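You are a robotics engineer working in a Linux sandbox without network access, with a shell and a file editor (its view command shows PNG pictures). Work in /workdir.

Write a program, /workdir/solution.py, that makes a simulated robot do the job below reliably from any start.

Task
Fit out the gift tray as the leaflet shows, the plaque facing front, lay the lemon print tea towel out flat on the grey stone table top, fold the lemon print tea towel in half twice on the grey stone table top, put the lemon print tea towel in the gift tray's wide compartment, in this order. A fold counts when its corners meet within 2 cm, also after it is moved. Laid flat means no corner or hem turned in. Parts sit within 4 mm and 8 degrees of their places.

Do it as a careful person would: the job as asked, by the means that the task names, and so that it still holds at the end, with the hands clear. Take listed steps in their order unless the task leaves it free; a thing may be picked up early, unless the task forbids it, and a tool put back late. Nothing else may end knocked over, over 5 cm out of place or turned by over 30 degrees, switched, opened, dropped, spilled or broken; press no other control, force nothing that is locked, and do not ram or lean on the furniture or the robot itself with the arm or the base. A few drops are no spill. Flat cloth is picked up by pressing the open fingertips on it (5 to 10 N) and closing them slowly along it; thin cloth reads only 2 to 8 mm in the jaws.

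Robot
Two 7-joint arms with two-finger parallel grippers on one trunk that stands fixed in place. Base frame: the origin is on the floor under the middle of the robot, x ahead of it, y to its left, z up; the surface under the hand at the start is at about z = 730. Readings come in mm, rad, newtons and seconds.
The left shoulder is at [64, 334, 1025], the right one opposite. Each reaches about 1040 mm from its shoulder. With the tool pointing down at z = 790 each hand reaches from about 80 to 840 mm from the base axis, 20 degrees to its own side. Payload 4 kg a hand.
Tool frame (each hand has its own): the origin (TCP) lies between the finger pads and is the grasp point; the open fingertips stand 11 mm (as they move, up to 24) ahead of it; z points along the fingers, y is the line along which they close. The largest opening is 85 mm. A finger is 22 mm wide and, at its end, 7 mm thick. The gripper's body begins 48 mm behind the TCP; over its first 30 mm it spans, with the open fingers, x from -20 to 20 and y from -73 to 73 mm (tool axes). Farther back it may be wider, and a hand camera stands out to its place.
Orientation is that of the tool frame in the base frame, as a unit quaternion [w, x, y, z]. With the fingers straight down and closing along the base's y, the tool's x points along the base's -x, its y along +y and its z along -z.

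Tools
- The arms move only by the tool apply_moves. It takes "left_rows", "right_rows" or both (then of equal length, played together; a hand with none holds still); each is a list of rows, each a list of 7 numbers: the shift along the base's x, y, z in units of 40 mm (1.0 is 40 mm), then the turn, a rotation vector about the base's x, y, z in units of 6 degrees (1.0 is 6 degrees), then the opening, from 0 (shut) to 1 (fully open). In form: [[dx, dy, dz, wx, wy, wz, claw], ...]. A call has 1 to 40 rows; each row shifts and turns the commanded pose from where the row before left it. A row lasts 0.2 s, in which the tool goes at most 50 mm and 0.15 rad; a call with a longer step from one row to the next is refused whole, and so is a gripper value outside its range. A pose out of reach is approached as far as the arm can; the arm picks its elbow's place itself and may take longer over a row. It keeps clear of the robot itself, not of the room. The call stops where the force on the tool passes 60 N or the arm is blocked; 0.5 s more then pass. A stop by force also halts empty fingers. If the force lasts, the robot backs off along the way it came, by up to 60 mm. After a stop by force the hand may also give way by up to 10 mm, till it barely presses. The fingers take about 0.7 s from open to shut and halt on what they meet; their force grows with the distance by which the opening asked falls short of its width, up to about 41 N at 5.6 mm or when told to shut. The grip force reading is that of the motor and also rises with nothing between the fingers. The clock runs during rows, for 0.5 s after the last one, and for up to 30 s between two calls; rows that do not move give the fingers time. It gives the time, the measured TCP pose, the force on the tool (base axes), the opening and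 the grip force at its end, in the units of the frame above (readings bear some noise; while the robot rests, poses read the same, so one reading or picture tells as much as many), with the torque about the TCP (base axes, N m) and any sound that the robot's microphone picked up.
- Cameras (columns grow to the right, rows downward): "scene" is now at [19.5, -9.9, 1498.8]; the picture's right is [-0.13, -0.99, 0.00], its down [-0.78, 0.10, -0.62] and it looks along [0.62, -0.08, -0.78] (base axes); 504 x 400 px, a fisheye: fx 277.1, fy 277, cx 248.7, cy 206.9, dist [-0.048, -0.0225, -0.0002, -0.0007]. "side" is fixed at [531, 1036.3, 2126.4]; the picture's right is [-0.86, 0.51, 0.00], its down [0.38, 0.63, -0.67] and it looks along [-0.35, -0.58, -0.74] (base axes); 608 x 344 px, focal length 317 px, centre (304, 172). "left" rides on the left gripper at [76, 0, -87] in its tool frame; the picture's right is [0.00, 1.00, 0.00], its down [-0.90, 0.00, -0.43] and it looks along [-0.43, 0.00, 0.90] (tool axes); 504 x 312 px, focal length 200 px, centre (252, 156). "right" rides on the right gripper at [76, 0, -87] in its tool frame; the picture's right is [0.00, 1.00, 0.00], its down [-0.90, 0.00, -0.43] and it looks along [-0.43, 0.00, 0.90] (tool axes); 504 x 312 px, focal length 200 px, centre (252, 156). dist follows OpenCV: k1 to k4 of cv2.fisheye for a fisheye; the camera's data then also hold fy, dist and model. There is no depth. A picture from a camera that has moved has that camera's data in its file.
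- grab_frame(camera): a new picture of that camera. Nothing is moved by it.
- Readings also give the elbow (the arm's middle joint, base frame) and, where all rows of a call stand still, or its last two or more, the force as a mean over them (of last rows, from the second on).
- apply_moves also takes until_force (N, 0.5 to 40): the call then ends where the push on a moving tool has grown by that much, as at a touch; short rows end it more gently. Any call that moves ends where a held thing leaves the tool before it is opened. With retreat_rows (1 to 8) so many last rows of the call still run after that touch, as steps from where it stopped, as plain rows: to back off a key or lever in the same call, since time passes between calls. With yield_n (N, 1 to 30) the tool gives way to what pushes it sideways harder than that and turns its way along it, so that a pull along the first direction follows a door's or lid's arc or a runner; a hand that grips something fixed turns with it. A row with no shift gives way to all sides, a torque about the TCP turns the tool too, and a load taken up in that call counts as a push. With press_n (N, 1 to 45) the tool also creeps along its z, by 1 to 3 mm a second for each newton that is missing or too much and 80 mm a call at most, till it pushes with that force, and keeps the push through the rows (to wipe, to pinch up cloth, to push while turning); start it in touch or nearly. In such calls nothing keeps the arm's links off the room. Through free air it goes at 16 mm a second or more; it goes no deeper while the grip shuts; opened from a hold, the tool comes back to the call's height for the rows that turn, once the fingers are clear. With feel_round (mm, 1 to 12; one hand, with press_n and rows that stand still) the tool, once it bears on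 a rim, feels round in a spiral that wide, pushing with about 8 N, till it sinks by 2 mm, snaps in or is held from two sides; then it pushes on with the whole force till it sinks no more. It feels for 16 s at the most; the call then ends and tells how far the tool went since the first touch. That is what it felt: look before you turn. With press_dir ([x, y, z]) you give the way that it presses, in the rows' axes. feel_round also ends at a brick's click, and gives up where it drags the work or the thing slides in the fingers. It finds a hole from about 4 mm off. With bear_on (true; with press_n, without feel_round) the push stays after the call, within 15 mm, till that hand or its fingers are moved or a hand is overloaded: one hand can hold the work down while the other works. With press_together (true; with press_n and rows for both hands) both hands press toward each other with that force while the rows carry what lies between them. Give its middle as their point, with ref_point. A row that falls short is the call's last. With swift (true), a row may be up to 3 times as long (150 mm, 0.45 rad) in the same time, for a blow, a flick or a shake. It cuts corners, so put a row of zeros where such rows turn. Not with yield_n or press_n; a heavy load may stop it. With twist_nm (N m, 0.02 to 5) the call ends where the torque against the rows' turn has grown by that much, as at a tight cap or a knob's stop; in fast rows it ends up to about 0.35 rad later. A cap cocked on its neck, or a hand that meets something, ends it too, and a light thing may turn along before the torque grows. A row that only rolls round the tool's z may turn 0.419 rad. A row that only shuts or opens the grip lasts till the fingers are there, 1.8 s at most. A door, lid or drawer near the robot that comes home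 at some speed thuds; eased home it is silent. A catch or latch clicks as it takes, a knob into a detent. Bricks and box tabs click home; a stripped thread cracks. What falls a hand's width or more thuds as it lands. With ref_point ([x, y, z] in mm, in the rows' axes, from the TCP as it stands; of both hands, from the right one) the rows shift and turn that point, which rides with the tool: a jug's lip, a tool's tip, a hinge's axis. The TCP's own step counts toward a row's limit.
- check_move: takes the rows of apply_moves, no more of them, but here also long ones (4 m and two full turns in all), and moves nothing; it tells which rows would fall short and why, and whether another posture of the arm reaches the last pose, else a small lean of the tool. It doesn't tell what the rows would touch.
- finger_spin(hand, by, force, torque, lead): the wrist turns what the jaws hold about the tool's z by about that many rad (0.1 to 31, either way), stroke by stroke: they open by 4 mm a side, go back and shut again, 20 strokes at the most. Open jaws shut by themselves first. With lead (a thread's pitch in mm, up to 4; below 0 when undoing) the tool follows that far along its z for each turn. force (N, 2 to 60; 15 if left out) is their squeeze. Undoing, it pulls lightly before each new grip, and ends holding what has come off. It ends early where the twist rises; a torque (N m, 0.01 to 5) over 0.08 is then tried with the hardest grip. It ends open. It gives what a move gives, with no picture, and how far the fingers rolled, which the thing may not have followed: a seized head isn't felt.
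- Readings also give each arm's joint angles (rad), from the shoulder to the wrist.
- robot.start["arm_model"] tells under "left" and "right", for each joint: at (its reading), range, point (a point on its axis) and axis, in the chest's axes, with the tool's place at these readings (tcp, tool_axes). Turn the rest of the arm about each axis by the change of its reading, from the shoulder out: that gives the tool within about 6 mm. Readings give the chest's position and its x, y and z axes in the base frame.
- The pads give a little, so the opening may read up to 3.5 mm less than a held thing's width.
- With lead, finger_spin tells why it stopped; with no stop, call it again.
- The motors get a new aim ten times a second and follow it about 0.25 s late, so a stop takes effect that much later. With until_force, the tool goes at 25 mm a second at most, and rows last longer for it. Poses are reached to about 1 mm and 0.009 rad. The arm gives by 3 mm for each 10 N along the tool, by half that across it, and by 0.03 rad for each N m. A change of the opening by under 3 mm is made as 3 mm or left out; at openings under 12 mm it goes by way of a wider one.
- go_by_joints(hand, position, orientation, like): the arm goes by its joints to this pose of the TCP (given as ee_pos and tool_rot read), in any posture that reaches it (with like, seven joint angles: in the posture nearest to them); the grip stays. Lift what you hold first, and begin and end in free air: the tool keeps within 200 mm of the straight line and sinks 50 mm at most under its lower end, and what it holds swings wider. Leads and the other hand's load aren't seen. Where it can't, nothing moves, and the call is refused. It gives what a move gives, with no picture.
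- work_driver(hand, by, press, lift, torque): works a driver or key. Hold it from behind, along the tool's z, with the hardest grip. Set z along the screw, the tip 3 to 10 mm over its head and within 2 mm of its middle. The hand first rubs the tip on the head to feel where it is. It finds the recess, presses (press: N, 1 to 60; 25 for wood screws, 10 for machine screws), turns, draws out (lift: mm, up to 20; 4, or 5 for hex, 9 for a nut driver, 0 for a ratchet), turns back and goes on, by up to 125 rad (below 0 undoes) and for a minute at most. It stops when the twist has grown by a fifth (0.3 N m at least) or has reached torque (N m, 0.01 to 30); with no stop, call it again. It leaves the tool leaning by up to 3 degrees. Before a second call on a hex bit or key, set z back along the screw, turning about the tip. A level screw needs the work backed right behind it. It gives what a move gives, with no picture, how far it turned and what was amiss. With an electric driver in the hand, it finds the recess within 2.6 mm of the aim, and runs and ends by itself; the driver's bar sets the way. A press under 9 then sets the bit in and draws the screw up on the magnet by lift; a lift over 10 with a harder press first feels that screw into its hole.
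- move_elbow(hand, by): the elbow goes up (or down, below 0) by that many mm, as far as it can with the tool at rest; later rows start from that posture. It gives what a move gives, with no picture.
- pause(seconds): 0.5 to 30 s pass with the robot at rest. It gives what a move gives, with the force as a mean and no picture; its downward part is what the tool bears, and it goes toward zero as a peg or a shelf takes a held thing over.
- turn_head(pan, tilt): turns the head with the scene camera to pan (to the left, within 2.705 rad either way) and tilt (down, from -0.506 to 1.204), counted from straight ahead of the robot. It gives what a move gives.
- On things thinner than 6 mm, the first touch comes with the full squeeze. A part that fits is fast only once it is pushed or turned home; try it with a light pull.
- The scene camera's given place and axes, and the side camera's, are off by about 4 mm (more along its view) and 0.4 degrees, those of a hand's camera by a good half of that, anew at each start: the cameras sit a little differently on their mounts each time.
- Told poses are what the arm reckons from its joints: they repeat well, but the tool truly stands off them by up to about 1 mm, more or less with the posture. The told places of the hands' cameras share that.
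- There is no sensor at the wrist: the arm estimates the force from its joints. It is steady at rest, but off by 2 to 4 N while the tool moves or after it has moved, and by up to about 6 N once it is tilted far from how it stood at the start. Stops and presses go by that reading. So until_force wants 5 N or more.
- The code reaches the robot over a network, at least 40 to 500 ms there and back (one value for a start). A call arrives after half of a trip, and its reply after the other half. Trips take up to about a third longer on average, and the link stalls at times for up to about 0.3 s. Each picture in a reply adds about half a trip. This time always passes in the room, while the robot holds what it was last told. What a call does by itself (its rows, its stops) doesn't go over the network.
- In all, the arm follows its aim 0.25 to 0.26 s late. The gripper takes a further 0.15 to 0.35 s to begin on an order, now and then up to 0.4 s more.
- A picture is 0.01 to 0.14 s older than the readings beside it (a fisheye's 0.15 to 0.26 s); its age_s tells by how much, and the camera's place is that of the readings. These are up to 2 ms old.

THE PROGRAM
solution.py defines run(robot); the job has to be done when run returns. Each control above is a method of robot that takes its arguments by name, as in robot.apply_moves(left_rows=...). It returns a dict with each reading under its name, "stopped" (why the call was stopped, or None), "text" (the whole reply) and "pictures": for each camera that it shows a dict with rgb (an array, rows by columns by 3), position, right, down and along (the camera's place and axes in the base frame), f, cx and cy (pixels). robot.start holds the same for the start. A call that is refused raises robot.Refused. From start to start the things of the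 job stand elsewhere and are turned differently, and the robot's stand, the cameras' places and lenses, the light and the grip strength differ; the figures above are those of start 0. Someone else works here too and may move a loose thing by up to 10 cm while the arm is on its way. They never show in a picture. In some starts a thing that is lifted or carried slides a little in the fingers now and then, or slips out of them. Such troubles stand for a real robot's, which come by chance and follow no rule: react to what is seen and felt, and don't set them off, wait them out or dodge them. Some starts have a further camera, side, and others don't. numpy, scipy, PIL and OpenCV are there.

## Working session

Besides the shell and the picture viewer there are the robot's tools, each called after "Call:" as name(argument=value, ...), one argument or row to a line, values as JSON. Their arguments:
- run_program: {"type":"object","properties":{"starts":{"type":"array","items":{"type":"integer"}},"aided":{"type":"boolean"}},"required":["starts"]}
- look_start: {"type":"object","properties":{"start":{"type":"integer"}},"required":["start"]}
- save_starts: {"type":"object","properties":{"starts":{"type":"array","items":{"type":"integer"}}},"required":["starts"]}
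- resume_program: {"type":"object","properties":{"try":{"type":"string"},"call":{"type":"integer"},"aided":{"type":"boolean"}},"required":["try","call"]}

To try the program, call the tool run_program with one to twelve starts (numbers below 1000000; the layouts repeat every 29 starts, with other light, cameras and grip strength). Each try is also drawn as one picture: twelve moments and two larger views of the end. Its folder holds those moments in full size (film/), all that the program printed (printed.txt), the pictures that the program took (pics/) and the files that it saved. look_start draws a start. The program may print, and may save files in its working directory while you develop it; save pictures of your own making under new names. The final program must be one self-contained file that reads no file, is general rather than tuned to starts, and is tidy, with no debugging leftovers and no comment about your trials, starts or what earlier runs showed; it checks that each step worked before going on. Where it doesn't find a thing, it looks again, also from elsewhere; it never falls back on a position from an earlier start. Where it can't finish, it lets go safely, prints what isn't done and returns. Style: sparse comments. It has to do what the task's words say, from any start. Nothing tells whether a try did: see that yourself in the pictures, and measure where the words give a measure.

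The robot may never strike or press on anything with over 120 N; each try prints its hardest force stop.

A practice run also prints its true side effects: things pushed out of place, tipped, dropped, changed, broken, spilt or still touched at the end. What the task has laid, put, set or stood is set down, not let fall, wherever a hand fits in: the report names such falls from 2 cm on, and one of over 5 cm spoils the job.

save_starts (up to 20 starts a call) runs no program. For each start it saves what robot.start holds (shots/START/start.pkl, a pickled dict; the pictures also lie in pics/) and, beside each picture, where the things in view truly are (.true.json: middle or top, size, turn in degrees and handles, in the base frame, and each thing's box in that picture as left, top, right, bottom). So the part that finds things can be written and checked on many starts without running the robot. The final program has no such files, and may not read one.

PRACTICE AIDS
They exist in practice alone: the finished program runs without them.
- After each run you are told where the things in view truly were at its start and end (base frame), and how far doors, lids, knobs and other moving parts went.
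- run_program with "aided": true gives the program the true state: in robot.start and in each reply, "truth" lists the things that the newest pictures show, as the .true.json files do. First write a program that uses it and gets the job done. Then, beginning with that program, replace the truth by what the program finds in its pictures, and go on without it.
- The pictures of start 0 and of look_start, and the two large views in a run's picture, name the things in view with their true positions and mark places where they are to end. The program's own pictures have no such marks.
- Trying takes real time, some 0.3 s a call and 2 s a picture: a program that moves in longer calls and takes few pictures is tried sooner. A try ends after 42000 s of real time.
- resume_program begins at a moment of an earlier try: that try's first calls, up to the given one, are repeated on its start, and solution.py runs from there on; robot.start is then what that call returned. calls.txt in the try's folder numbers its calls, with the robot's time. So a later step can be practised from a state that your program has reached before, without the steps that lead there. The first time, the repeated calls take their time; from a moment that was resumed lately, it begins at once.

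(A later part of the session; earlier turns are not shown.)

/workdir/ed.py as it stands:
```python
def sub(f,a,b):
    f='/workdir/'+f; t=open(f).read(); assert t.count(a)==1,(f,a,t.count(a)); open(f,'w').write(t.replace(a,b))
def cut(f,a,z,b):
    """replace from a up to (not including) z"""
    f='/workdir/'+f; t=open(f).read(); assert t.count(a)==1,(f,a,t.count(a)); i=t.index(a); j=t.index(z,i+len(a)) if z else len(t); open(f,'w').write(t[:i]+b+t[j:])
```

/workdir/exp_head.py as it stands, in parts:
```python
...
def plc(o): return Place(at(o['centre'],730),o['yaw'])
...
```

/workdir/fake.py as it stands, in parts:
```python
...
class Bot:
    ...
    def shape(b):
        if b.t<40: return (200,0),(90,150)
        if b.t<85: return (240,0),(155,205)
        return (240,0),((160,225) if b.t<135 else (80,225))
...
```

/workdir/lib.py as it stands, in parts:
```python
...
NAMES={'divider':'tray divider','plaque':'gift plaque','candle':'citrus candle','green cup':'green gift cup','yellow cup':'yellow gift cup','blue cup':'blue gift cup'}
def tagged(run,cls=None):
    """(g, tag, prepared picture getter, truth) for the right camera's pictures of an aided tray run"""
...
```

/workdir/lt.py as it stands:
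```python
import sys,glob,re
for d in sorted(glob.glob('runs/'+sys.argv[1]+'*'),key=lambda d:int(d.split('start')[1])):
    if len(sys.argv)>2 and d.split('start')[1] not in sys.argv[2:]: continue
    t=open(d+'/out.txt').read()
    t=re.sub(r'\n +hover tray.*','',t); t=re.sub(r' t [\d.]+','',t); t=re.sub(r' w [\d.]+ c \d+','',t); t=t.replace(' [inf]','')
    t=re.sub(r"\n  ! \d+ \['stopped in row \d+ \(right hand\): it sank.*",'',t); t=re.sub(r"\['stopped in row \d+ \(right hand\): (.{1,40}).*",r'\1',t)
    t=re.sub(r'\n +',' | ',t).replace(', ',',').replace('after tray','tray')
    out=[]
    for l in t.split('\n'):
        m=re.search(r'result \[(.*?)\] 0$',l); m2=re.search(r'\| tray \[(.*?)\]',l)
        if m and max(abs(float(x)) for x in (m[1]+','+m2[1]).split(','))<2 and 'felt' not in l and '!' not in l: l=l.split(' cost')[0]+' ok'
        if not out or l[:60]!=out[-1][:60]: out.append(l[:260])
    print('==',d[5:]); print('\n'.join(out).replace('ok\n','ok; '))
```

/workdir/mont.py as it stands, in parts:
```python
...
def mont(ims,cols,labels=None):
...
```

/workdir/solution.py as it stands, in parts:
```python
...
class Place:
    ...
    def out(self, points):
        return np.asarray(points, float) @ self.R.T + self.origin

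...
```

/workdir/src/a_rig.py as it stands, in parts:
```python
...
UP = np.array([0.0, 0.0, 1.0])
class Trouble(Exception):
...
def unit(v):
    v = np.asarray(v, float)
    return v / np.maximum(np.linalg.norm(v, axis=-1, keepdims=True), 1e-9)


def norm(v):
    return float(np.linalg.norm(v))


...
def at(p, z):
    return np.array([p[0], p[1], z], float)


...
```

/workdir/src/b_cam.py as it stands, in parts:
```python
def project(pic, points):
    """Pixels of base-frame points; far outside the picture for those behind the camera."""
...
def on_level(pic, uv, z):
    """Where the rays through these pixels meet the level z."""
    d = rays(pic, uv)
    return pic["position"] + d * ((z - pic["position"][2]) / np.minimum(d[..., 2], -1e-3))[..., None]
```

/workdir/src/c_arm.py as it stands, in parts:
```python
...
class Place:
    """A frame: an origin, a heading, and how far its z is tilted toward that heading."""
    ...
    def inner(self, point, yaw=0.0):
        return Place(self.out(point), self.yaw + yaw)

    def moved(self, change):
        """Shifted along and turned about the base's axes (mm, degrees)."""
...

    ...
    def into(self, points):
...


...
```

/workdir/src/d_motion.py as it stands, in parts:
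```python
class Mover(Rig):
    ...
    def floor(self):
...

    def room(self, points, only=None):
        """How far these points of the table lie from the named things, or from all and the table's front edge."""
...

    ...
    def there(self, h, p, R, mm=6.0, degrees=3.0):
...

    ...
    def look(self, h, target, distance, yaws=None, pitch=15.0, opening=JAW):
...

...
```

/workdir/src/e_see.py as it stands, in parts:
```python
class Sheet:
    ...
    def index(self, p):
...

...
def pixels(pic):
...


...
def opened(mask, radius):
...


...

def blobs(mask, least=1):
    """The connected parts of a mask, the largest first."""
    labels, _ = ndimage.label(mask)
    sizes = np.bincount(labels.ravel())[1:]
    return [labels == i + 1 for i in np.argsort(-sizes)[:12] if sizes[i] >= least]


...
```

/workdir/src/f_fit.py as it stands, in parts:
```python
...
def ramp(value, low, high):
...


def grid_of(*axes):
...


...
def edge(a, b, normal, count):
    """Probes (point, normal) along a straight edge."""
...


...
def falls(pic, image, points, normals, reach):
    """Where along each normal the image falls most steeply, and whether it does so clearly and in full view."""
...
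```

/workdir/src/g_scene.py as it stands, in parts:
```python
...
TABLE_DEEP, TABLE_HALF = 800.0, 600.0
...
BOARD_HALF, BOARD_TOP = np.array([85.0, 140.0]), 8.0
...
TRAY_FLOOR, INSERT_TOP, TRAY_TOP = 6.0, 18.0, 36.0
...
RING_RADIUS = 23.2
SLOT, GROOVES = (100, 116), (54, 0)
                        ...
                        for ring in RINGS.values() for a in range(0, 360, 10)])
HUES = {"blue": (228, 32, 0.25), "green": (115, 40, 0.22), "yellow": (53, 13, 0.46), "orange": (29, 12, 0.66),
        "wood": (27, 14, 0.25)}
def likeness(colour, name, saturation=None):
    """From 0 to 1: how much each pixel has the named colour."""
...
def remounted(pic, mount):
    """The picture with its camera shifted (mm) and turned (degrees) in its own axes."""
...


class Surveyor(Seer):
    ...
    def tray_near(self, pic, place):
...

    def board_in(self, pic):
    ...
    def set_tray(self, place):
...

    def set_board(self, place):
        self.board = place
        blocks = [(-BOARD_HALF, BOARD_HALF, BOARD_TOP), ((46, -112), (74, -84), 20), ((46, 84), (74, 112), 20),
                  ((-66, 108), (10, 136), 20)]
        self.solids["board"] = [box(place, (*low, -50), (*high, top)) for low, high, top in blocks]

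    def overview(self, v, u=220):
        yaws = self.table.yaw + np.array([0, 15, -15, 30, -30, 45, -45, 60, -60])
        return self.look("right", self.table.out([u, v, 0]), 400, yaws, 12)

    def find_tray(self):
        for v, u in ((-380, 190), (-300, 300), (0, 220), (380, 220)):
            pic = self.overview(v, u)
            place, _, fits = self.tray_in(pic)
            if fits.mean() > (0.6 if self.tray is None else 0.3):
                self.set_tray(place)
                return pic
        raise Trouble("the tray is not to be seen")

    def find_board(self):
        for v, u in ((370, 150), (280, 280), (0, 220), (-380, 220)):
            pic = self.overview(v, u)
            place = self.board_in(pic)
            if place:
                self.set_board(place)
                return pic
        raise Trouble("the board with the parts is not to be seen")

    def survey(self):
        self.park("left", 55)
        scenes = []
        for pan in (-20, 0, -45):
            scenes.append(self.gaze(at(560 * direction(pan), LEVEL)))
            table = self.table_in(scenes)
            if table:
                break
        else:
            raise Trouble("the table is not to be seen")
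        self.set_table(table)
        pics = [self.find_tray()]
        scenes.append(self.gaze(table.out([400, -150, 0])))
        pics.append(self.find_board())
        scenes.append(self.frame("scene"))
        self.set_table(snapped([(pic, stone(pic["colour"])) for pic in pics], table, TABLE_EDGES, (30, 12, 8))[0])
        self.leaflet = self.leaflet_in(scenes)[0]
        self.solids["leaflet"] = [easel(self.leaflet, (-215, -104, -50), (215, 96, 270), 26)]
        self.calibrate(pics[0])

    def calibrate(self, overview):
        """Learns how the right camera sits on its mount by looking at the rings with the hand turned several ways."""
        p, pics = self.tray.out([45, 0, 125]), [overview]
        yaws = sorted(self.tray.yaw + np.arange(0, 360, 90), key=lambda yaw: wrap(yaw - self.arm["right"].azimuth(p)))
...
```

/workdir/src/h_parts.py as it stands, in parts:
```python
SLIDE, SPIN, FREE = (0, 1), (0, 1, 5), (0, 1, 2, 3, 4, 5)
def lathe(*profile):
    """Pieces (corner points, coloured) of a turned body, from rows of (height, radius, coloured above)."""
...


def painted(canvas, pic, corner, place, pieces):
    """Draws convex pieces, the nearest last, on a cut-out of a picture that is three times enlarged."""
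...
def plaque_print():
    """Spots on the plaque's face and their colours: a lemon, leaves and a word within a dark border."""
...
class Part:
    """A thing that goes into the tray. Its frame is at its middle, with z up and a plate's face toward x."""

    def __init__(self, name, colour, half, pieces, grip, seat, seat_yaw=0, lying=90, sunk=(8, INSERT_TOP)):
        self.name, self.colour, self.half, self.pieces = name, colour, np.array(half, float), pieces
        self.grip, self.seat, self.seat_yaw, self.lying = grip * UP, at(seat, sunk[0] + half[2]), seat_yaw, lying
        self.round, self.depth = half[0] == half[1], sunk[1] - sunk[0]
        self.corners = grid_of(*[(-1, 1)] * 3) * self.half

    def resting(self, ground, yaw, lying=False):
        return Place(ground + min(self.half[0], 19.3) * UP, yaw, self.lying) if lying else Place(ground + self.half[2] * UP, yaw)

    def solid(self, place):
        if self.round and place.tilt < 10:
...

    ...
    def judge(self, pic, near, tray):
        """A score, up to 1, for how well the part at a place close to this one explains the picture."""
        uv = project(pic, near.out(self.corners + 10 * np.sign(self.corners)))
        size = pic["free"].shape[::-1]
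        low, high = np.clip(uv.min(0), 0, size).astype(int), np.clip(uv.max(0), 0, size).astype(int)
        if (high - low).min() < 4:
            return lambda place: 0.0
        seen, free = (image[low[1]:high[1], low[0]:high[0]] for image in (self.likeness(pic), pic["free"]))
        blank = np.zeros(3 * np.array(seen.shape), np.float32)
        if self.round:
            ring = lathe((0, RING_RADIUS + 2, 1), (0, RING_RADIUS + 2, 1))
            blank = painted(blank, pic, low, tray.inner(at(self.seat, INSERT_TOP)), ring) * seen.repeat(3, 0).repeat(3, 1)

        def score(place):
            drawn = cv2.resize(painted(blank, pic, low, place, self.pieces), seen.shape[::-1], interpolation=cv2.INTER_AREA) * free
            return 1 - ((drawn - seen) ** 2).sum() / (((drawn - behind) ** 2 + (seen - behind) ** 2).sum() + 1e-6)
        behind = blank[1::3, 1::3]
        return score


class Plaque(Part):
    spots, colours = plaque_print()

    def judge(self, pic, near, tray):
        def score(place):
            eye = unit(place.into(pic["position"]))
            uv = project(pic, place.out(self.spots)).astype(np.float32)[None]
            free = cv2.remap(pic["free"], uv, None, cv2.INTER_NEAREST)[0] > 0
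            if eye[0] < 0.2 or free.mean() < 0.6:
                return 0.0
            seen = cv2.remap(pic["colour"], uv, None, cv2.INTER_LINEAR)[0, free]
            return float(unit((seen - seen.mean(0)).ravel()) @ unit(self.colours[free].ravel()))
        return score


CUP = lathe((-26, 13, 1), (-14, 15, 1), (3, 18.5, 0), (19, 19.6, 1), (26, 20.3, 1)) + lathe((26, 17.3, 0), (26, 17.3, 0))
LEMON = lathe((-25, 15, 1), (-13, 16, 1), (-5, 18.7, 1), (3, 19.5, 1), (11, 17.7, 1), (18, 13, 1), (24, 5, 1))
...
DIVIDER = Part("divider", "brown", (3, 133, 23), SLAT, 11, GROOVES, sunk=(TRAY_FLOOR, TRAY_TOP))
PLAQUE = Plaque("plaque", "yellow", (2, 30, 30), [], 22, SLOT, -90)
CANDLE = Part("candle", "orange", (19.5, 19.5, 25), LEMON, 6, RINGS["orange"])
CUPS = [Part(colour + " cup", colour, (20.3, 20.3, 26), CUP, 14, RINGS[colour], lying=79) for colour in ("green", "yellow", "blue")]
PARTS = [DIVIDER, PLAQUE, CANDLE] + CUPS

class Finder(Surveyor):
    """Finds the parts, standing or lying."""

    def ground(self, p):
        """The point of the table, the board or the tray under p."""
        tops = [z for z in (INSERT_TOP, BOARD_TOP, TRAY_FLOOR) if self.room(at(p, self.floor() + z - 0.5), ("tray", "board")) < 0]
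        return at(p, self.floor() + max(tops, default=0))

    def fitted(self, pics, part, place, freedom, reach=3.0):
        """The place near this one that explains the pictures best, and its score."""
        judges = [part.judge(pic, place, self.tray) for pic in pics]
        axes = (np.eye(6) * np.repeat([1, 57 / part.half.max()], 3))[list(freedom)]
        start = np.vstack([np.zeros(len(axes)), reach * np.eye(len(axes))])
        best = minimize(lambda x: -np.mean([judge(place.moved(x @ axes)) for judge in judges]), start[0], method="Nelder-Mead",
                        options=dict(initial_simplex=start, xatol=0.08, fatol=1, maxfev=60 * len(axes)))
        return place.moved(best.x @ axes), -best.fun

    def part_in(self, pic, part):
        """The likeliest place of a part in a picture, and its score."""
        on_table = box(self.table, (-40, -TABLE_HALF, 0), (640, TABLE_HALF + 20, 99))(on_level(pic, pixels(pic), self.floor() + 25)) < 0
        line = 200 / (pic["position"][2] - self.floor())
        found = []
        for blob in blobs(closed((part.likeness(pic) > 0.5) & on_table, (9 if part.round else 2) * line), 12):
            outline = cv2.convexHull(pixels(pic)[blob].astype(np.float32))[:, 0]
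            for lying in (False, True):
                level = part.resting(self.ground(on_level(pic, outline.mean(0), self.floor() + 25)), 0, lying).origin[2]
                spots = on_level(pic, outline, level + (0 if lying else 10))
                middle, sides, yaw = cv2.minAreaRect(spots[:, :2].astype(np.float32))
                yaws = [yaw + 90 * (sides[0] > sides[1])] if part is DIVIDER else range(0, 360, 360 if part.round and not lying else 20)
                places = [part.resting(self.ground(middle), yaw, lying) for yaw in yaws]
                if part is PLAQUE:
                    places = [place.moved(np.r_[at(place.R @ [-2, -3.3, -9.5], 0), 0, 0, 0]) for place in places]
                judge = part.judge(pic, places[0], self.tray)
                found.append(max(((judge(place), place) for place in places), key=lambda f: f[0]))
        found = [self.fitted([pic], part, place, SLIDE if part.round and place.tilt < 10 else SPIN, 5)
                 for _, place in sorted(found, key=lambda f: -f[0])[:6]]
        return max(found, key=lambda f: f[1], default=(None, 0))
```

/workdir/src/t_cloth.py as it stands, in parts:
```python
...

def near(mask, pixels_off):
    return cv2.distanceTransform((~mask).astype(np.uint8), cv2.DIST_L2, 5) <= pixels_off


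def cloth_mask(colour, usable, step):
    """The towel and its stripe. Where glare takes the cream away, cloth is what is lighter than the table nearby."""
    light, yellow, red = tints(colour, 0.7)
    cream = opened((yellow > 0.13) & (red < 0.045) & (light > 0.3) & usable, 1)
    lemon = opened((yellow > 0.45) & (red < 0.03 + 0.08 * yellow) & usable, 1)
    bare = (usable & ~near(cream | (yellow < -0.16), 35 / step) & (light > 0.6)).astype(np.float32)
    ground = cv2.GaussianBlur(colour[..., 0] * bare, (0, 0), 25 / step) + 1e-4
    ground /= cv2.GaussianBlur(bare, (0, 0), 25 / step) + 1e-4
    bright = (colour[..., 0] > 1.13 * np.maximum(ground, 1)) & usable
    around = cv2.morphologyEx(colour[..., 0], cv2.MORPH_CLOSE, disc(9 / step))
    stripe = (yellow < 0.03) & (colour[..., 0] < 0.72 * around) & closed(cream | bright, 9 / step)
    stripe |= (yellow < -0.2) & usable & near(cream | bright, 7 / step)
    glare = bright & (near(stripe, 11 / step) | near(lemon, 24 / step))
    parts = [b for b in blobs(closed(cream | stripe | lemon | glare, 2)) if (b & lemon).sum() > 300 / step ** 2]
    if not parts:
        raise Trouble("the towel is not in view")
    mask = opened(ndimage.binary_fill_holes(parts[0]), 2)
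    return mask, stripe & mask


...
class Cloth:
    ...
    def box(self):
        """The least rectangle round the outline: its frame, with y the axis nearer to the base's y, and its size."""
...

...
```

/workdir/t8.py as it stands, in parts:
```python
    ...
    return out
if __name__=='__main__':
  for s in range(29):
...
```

View /tmp/a.png

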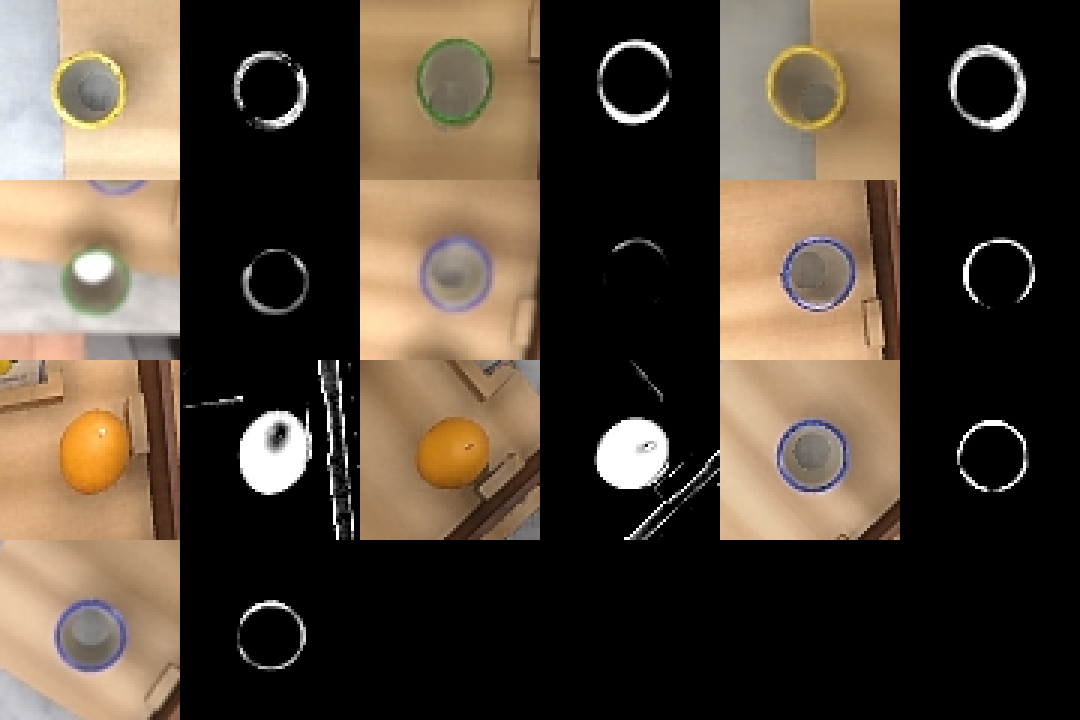

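```bash
cd /workdir && cat > t13.py <<'E'
from t11 import *
ims=[]
for s in (7,28):
    n=0
    for k,(g,tag,get,T) in enumerate(tagged(f'014_start{s}')):
        if (tag[0]=='' and k in(2,3)) or tag[:2]==('after','plaque') or tag[0]=='face':
            n+=1
            if n<5: ims.append(get()['rgb'][...,::-1])
cv2.imwrite('/tmp/a.png',mont(ims[:4]+ims[6:],3))
E
python3 t13.py; python3 lt.py 014 | grep -i divider | cut -c1-330
```

```text
divider ok; plaque cost 6.1 -30 0 0 [0.6,13.0,8.0,3.0,340.0] | ! 58 the arm was blocked (upper arm on someth | touch [0.1,0.1,8.9] | felt [3.5,-7.5,-0.4] | tray [1.8,-5.8,-0.7] 1.0 result [2.2,-0.9,0.0] 1
divider ok; plaque ok; candle cost 0.0 0 0 5 | touch [-0.2,0.6,0.9] | tray [-0.2,-0.0,-0.0] 0.94 result [0.5,-0.2,2.0] 0
divider cost 0.0 0 1 1 | touch [-0.1,1.1,13.4] | felt [1.0,1.8,-2.5] | tray [-0.2,0.1,0.1] 0.97 result [1.0,1.0,0.0] 0
divider cost 0.0 -10 1 3 | touch [-0.0,0.0,3.7] | felt [-4.4,2.2,-0.8] | tray [-4.1,1.3,-1.0] 1.0 result [2.1,0.9,0.0] 0
divider cost 0.0 0 1 1 | touch [0.0,-0.2,28.1] | felt [-2.4,2.0,13.1] | felt [-4.9,2.4,11.8] | tray [4.6,6.9,-1.1] 1.0 result [-8.7,-6.3,15.0] 7
divider cost 0.0 0 1 1 | touch [-0.4,0.4,29.6] | felt [-1.6,0.6,12.8] | felt [-3.8,3.4,10.9] | tray [3.0,2.9,-1.2] 0.23 result [-13.0,-6.2,15.0] 7
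divider cost 0.0 0 1 1 | touch [-0.2,-0.4,14.6] | felt [-0.6,1.3,13.0] | felt [-2.7,2.1,12.0] | tray [1.2,1.4,0.0] 0.22 result [-9.9,-6.2,15.0] 7
divider cost 0.0 0 1 1 | touch [-0.1,-1.0,14.6] | felt [-0.1,0.8,13.2] | felt [-2.4,-2.5,12.2] | tray [6.2,4.7,0.2] 1.0 result [-7.9,-9.9,15.0] 7
divider ok; plaque ok; candle cost 1.0 -40 12 3 ['tilt',0.0] | trouble Trouble('the candle is not in the fingers') 53.2 at [296.0,472.0,34.0] | tray [-0.3,-0.0,-0.0] 1.0 result [-973.6,16.5,-14.0] 84
divider cost 0.0 0 1 1 | touch [-0.1,1.4,14.4] | felt [-1.3,2.1,-1.5] | tray [-1.0,0.8,0.2] 1.0 result [0.9,1.4,-0.0] 0
divider cost 0.0 0 1 1 | touch [0.1,-0.3,5.2] | felt [4.7,-3.7,1.6] | tray [5.1,-5.5,2.5] 1.0 result [1.0,-1.9,-0.0] 0
divider cost 0.0 0 1 1 | ! 33 the held thing left the tool; the comman | trouble Slipped('right') 0.0 at [186.0,276.0,158.0] | tray [0.0,-0.0,-0.0] 1.0 result [-755.0,-87.0,2.0] 0
divider cost 0.0 0 1 1 | touch [-0.7,-1.2,14.2] | felt [4.9,-2.0,9.4] | felt [10.3,-2.1,5.9] | tray [7.9,2.5,0.7] 0.95 result [3.9,-8.0,15.0] 7
divider cost 0.0 0 1 1 | touch [-0.2,0.2,14.0] | felt [-0.9,0.8,-1.3] | tray [0.1,0.2,0.1] 1.0 result [0.0,1.1,0.0] 0
divider ok; plaque cost inf -80 0 0 [0.2,11.0,8.0,3.0,20.0] | ! 57 the arm was blocked (upper arm on someth | touch [-0.1,-0.2,-0.4] | tray [-0.2,-0.1,-0.1] 1.0 result [0.2,0.9,0.0] 0
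```

View /tmp/a.png

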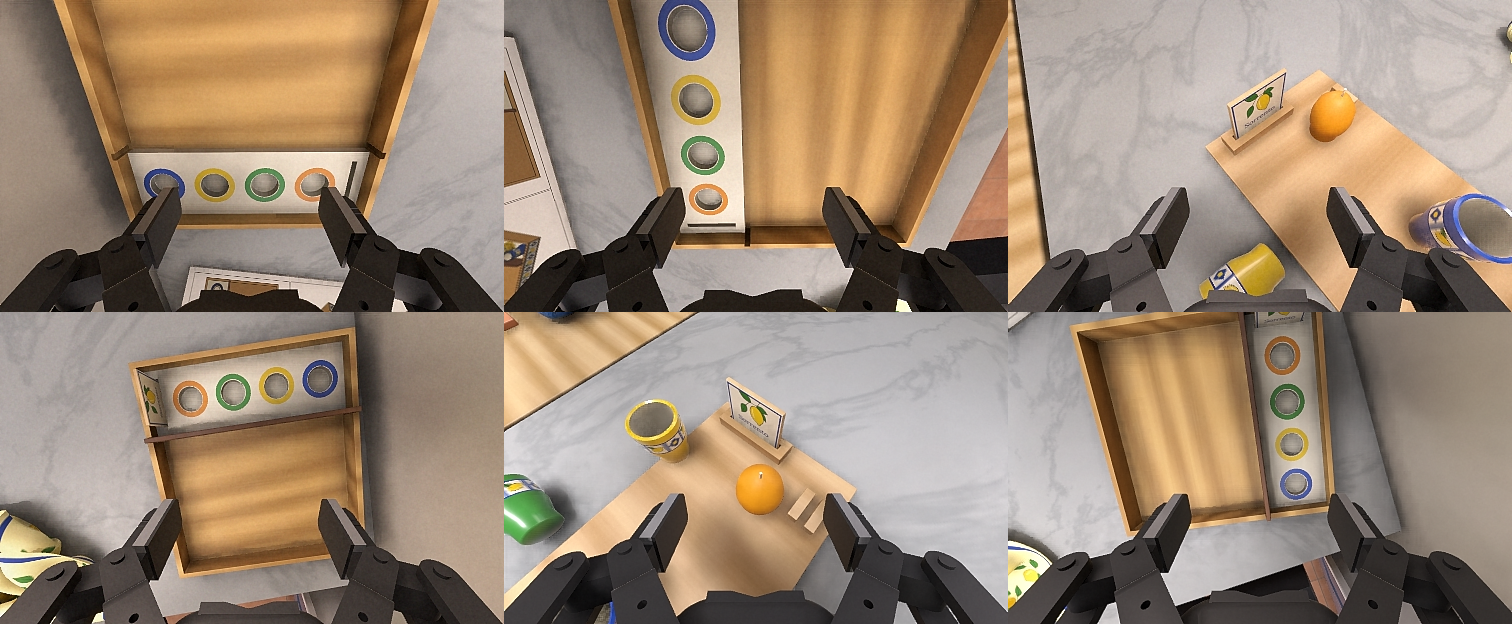

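```bash
cd /workdir && cp -r src src_bak014 && python3 - <<'E'
from ed import *
sub('src/g_scene.py','"blue": (228, 32, 0.25), "green": (115, 40, 0.22)','"blue": (238, 42, 0.18), "green": (115, 42, 0.18)')
cut('src/g_scene.py','    def overview(self, v, u=220):','    def find_tray','''    def overview(self, v, u=220, yaw=0):
        yaws = self.table.yaw + yaw + np.array([0, -15, 15, -30, 30, -45, 45, -60, 60])
        return self.look("right", self.table.out([u, v, 0]), 400, yaws, 12)

''')
sub('src/g_scene.py','''        for v, u in ((370, 150), (280, 280), (0, 220), (-380, 220)):
            pic = self.overview(v, u)
''','''        for v, u, yaw in ((385, 190, 85), (280, 280, 60), (0, 220, 0), (-380, 220, 0)):
            pic = self.overview(v, u, yaw)
''')
sub('src/g_scene.py','''    def survey(self):
''','''    def survey(self):
        """Gives a picture of the board."""
''')
sub('src/g_scene.py','''        self.calibrate(pics[0])
''','''        self.calibrate(pics[0])
        pic = remounted(pics[1], self.mount)
        self.set_board(self.board_in(pic) or self.board)
        return pic
''')
sub('src/g_scene.py','''    def set_board(self, place):''','''    def follow_tray(self, pic):
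        """Tells whether the tray shows about where it was."""
        place, _, fits = self.tray_near(pic, self.tray)
        if fits.mean() > 0.3:
            self.set_tray(place)
        return fits.mean() > 0.3

    def set_board(self, place):''')
t=open('src/t_cloth.py').read(); a=t.index('def near('); b=t.index('def cloth_mask'); fn=t[a:b]; open('src/t_cloth.py','w').write(t[:a]+t[b:])
sub('src/e_see.py','def blobs(mask, least=1):',fn+'def blobs(mask, least=1):')
sub('src/e_see.py','[:12]','[:25]')
sub('src/h_parts.py','''            ring = lathe((0, RING_RADIUS + 2, 1), (0, RING_RADIUS + 2, 1))
            blank = painted(blank, pic, low, tray.inner(at(self.seat, INSERT_TOP)), ring) * seen.repeat(3, 0).repeat(3, 1)

        def score(place):
            drawn = cv2.resize(painted(blank, pic, low, place, self.pieces), seen.shape[::-1], interpolation=cv2.INTER_AREA) * free
            return 1 - ((drawn - seen) ** 2).sum() / (((drawn - behind) ** 2 + (seen - behind) ** 2).sum() + 1e-6)
        behind = blank[1::3, 1::3]
        return score
''','''            blank = painted(blank, pic, low, tray.inner(at(self.seat, INSERT_TOP)), RING) * seen.repeat(3, 0).repeat(3, 1)
        seen = cv2.GaussianBlur(seen - blank[1::3, 1::3], (0, 0), 0.9)

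        def score(place):
            drawn = cv2.resize(painted(blank, pic, low, place, self.pieces) - blank, seen.shape[::-1], interpolation=cv2.INTER_AREA)
            drawn = cv2.GaussianBlur(drawn * free, (0, 0), 0.9)
            return 2 * (drawn * seen).sum() / ((drawn ** 2 + seen ** 2).sum() + 8)
        return score
''')
sub('src/h_parts.py','CUP = lathe(','RING = lathe((0, RING_RADIUS + 2, 1), (0, 14, 0), (0.1, 14, 0))\nCUP = lathe(')
sub('src/h_parts.py','[], 22, SLOT, -90)','[], 22, SLOT, -90, lying=-90)')
cut('src/h_parts.py','class Finder(Surveyor):',None,'''class Finder(Surveyor):
    """Finds the parts, standing or lying."""

    def __init__(self, robot):
        super().__init__(robot)
        self.places = {}

    def note(self, part, place):
        self.places[part], self.solids[part.name] = place, [part.solid(place)]

    def seat(self, part):
        return self.tray.inner(part.seat, part.seat_yaw)

    def ground(self, p):
        """The point of the table, the board or the tray under p."""
        tops = [z for z in (INSERT_TOP, BOARD_TOP, TRAY_FLOOR) if self.room(at(p, self.floor() + z - 0.5), ("tray", "board")) < 0]
        return at(p, self.floor() + max(tops, default=0))

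    def fitted(self, pics, part, place, freedom=None):
        """The place near this one that explains the pictures best, and its score."""
        judges = [part.judge(pic, place, self.tray) for pic in pics]
        freedom = freedom or (SLIDE if part.round and place.tilt < 10 else SPIN)
        axes = (np.eye(6) * np.repeat([1, 57 / part.half.max()], 3))[list(freedom)]
        misfit = lambda x: -np.mean([judge(place.moved(x @ axes)) for judge in judges])
        start = min(grid_of(*[range(-6, 7, 3)] * 2) @ np.eye(2, len(axes)), key=misfit)
        simplex = start + 2.5 * np.eye(len(axes) + 1, len(axes))
        best = minimize(misfit, start, method="Nelder-Mead", options=dict(initial_simplex=simplex, xatol=0.08, fatol=1, maxfev=60 * len(axes)))
        return place.moved(best.x @ axes), -best.fun

    def guesses(self, pic, part):
        """Places at which the part would give the patches of its colour."""
        on_table = box(self.table, (0, -TABLE_HALF, 0), (640, TABLE_HALF + 20, 99))(on_level(pic, pixels(pic), self.floor() + 25)) < 0
        mask = (part.likeness(pic) > 0.4) & on_table
        if part not in CUPS:
            mask = opened(mask, 1 + (part is CANDLE))
        for blob in blobs(near(mask, 2), 60):
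            outline = cv2.convexHull(pixels(pic)[blob & mask].astype(np.float32))[:, 0]
            ground = self.ground(on_level(pic, outline.mean(0), self.floor() + 25))
            for lying, above in ((False, 24), (False, 10), (True, 0)):
                spots = on_level(pic, outline, part.resting(ground, 0, lying).origin[2] + above)
                middle, sides, yaw = cv2.minAreaRect(spots[:, :2].astype(np.float32))
                yaws = [yaw + 90 * (sides[0] > sides[1])] if part is DIVIDER else range(0, 360, 360 if part.round and not lying else 20)
                if max(sides) > 0.45 * part.half.max():
                    places = [part.resting(self.ground(middle), yaw, lying) for yaw in yaws]
                    yield [place.moved(np.r_[at(-place.R @ part.patch, 0), 0, 0, 0]) for place in places]

    def part_in(self, pic, part):
        """The likeliest place of a part in a picture, and its score."""
        found = []
        for places in self.guesses(pic, part):
            judge = part.judge(pic, places[0], self.tray)
            found.append(max(((judge(place), place) for place in places), key=lambda f: f[0]))
        found = [self.fitted([pic], part, place) for _, place in sorted(found, key=lambda f: -f[0])[:5]]
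        return max(found, key=lambda f: f[1], default=(None, 0))

    def take_stock(self, pic):
        self.note(DIVIDER, self.board.inner([60, 0, BOARD_TOP + 23]))
        self.note(PLAQUE, self.board.inner([-27.6, 121.5, BOARD_TOP + 30], -90))
        for part in PARTS[2:]:
            place, score = self.part_in(pic, part)
            if score > part.enough:
                self.note(part, place)

    def locate(self, part, last):
        """Looks where the part was last, then all over the table."""
        u, v, _ = np.clip(self.table.into(last), [170, -380, 0], [380, 420, 0])
        for spot in ((v, u), (330, 200), (60, 200), (-200, 200), (-400, 200), (450, 250), (150, 420), (-150, 420)):
            try:
                place, score = self.part_in(self.overview(*spot, 80 * ramp(spot[0], -400, 0)), part)
            except Trouble:
                continue
            if score > part.enough:
                return self.note(part, place)
        raise Trouble(f"the {part.name} is not to be seen")

    def confirmed(self, pic, part, place, within=9.0):
        """The place of a part as a close picture shows it; None if it isn't about there."""
        found, score = self.fitted([pic], part, place)
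        return found if score > part.enough - 0.1 and norm(found.origin - place.origin) < within else None

    def centred(self, pic, place):
        """The standing divider, shifted along its length till it lies between the ends of its top edge."""
        ends = np.array([[0, 1, 0], [0, -1, 0]])
        offsets, clear = falls(pic, -pic["colour"][..., 1], place.out((ends + UP) * DIVIDER.half), ends @ place.R.T, 9)
        return place.inner(offsets @ ends / 2) if clear.all() else place
''')
sub('src/h_parts.py','''    """A thing that goes into the tray. Its frame is at its middle, with z up and a plate's face toward x."""

''','''    """A thing that goes into the tray. Its frame is at its middle, with z up and a plate's face toward x."""

    patch, enough = np.zeros(3), 0.66

''')
sub('src/h_parts.py','''    spots, colours = plaque_print()
''','''    patch, enough = np.array([2, 3.3, 9.5]), 0.6
    spots, colours = plaque_print()
''')
E
cat > t11.py <<'E'
from lib import *
import time
def tp(T,p):
    o=T[NAMES[p.name]]; return Place(o['centre'],o['yaw']-(90 if p is PLAQUE else 0)),o['tilt']
def rep(pl,sc,T,p):
    if pl is None: return 'NONE'
    q,t=tp(T,p); d=q.into(pl.origin) if not p.round else pl.origin-q.origin
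    return '%.2f(%s%s)%s'%(sc,'FAR' if norm(d)>30 else '%.1f,%.1f'%tuple(d[:2]),'' if p.round else ',%.1f'%((pl.yaw-q.yaw+90)%180-90),'' if t<10 and pl.tilt<10 else 'L%.0f/%d'%(pl.tilt,t))
if __name__=='__main__':
  for s in (1,7,10,11,12,18,21,24,27,28):
    F=list(enumerate(x[1] for x in tagged(f'014_start{s}'))); k0=min(i for i,t in F if t[0]=='near')-1; out=[]; t0=time.time(); done=set()
    for k,(g,tag,get,T) in enumerate(tagged(f'014_start{s}')):
        if k==k0: pic=get(); print(s,' '.join(rep(*g.part_in(pic,p),T,p) for p in PARTS),'%.1fs'%(time.time()-t0))
        if tag[:2] in done: continue
        done.add(tag[:2])
        if tag[0]=='face': out.append('face '+rep(*g.part_in(get(),PLAQUE),T,PLAQUE))
        if tag[0] in('near','after'):
            p=next(p for p in PARTS if p.name==tag[1]); q,t=tp(T,p)
            if t<10 and (p is not PLAQUE or tag[0]=='after'): out.append(tag[0][0]+p.name[0]+' '+rep(*g.fitted([get()],p,q.moved(np.array([2,-2,-(p is CANDLE),0,0,0.]))),T,p))
    print('    ',' '.join(out).replace('0.','.'))
E
python3 t11.py
```

```text
1 0.97(0.7,2.1,0.1) 0.38(FAR,-42.0)L90/0 0.93(0.5,-0.5) 0.85(-1.2,0.1) 0.87(1.3,-1.2) 0.91(0.3,-0.9) 1.1s
     nd .95(-.3,2.7,.2) ad .97(.2,1.9,.0) face .28(FAR,23.2)L90/0 ap .63(-.5,.5,-1.3) nc .97(1.5,-.6) ac .88(.6,1.0) ng .90(1.0,.2) ag .90(-.3,-.1) ny .95(.6,-.1) ay .72(-.7,.3) nb .78(.3,-.5) ab .86(.7,1.0)
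7 0.97(-0.6,1.2,-0.5) 0.64(4.7,-0.8,-0.4) 0.94(-0.9,-0.1) 0.98(-1.1,0.1)L79/79 0.96(-1.0,0.5)L79/79 0.87(-0.1,0.9) 1.2s
     nd .98(.0,2.5,-.2) ad .98(.1,-.5,.1) face .48(7.5,-6.9,-.6) ap .64(-.0,-.1,.2) nc .99(-1.7,.3) ac .86(.0,.1) nb .78(-.4,.8) ab .89(.2,.4)
10 0.90(0.0,1.1,0.2) 0.63(4.0,-2.0,0.2) 0.98(1.3,1.0) 0.85(1.2,1.5) 0.98(1.1,1.6)L79/79 0.91(1.4,1.1) 1.2s
     nd .97(-.5,3.2,.5) ad .97(-1.6,1.4,.4) face .56(4.0,.7,-1.1) ap .00(2.5,7.8,.0) nc .99(.1,.8) ac .94(2.2,-.0) ng .87(.2,1.6) ag .89(.9,.0) nb .86(.6,1.6) ab .88(.5,.8)
11 0.95(0.7,1.5,-0.4) 0.35(FAR,-64.3) 0.96(1.0,-0.1) 0.89(-0.3,-0.3) 0.59(FAR) 0.93(0.1,-0.7) 1.1s
     nd .96(.3,9.1,-.2) ad .95(-.5,-7.9,-.3) face .58(6.4,-3.4,4.2) ap .00(.5,8.1,.0) nc .99(.0,-.6) ac .96(-.3,.6) ng .95(.3,-1.0) ag .90(.9,-.6) ny .74(-.3,-.2) ay .87(.2,-.4) nb .89(.3,.2) ab .89(-.1,-.9)
12 0.98(FAR,-89.9)L90/0 0.67(2.8,1.7,0.1) 0.78(0.6,-2.5)L90/94 0.89(1.4,-1.6) 0.56(FAR)L79/0 0.93(1.7,-1.1) 1.3s
     nd .97(1.6,-3.0,.1) ad .98(-.1,-4.8,-.6) face .52(7.6,.0,.2)
18 0.93(FAR,-88.3)L90/0 0.68(5.8,0.0,0.2) 0.99(-1.9,0.2)L90/84 0.87(-1.2,0.3) 0.89(-1.6,-1.2) 0.96(-1.2,-0.2)L79/79 1.2s
     nd .93(.1,9.8,-.1) ad .98(-.2,6.5,-.3) face .55(5.5,2.4,-2.5) ap .63(.7,-1.3,-1.7) ng .86(-.7,.3) ag .91(.1,.5) ny .96(-1.2,.2) ay .87(1.0,.8)
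21 0.96(-0.4,0.1,0.6) 0.63(3.7,-1.7,0.2) 0.96(1.1,1.2) 0.98(0.9,1.4)L79/79 0.90(1.0,1.0) 0.90(1.9,1.4) 1.0s
     nd .96(-.2,-3.5,.4) ad .98(1.5,-3.5,.6) face .30(FAR,4.1)L90/0 ap .61(.4,1.4,.5) nc .99(1.4,.4) ac .00(-1.5,-8.0) ny .81(1.5,.8) ay .89(1.4,-1.5) nb .77(1.2,-.1) ab .90(.7,-2.0)
24 0.96(FAR,89.6) 0.44(FAR,-71.8) 0.92(1.0,-0.4) 0.88(0.3,-1.1) 0.95(-0.3,-0.9)L79/79 0.97(0.1,-0.7)L79/79 1.3s
     nd .98(.7,7.0,.2) ad .91(1.2,-13.2,-.1) face .53(8.7,2.2,-3.7) ap .00(2.1,7.9,.0) nc .97(-1.3,.4) ac .94(-.9,.3) ng .87(.6,-.6)
27 0.99(FAR,-82.1)L90/0 0.37(FAR,11.0)L90/0 0.98(0.2,-0.0) 0.79(-1.4,-1.7) 0.95(0.2,-0.9)L79/78 0.62(FAR)L79/0 1.0s
     nd .95(.8,8.5,-.3) ad .00(8.1,-.9,.0) face .50(FAR,2.1)L90/0 ap .64(-1.1,.8,1.5) nc .99(.6,-.0) ac .95(-.7,-.3) ng .87(.3,.3) ag .89(.8,-1.4) nb .95(.9,-.4) ab .85(.1,-1.5)
28 0.97(0.3,-0.3,0.5) 0.64(5.7,1.2,-0.1) 0.97(-0.1,-0.3) 0.98(-0.5,0.0)L79/78 0.89(-0.5,-0.1) 0.92(-0.5,-0.4) 1.0s
     nd .98(-.0,-2.6,.4) ad .99(.5,1.1,.3) face .59(8.3,6.2,-5.0) ap .37(3.4,.9,-7.6) nc .99(1.1,.4) ac .95(-1.3,1.1) ny .76(-.6,-.1) ay .84(-.1,-.6) nb .03(2.2,-8.8) ab .00(-1.5,-8.0)
```

```bash
cd /workdir && cat > t13.py <<'E'
from t11 import *
ims=[]
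y,z=np.meshgrid(np.arange(-36,36,.25),np.arange(36,-36,-.25))
for s in (1,7,10,11,18,21,28):
    for k,(g,tag,get,T) in enumerate(tagged(f'014_start{s}')):
        if tag[0]=='face':
            pic=get(); q=plc(T['cup board']).inner([-27.6,121.5,38],-90); print(s,q.into(T['gift plaque']['centre']).round(1),unit(q.into(pic['position'])).round(2))
            uv=project(pic,q.out(np.stack([0*y+2,y,z],-1))).astype(np.float32)
            ims.append(cv2.remap(pic['rgb'],uv,None,cv2.INTER_CUBIC)[...,::-1].copy()); break
im=np.zeros_like(ims[0])
for p,c in zip(PLAQUE.spots,PLAQUE.colours): u,v=int((p[1]+36)*4),int((36-p[2])*4); im[v-2:v+2,u-2:u+2]=np.clip((c[::-1]+[.6,.8,.8])*220,0,255)
ims.append(im)
for im in ims:
    for k in range(-30,31,10):
        for l in range(-30,31,10): cv2.circle(im,((k+36)*4,(l+36)*4),1,(0,0,255),-1)
cv2.imwrite('/tmp/a.png',mont(ims,4))
E
python3 t13.py
```

```text
1 [-0.5 -1.2  0. ] [0.34 0.15 0.93]
7 [-0.3  1.1  0. ] [ 0.47 -0.39  0.79]
10 [-1.  -1.7  0. ] [0.36 0.12 0.92]
11 [-1.1 -0.7  0. ] [ 0.47 -0.38  0.79]
18 [-0.7  0.1  0. ] [0.37 0.13 0.92]
21 [-0.5 -1.1  0. ] [ 0.37 -0.    0.93]
28 [-0.6 -1.7  0. ] [0.48 0.4  0.78]
```

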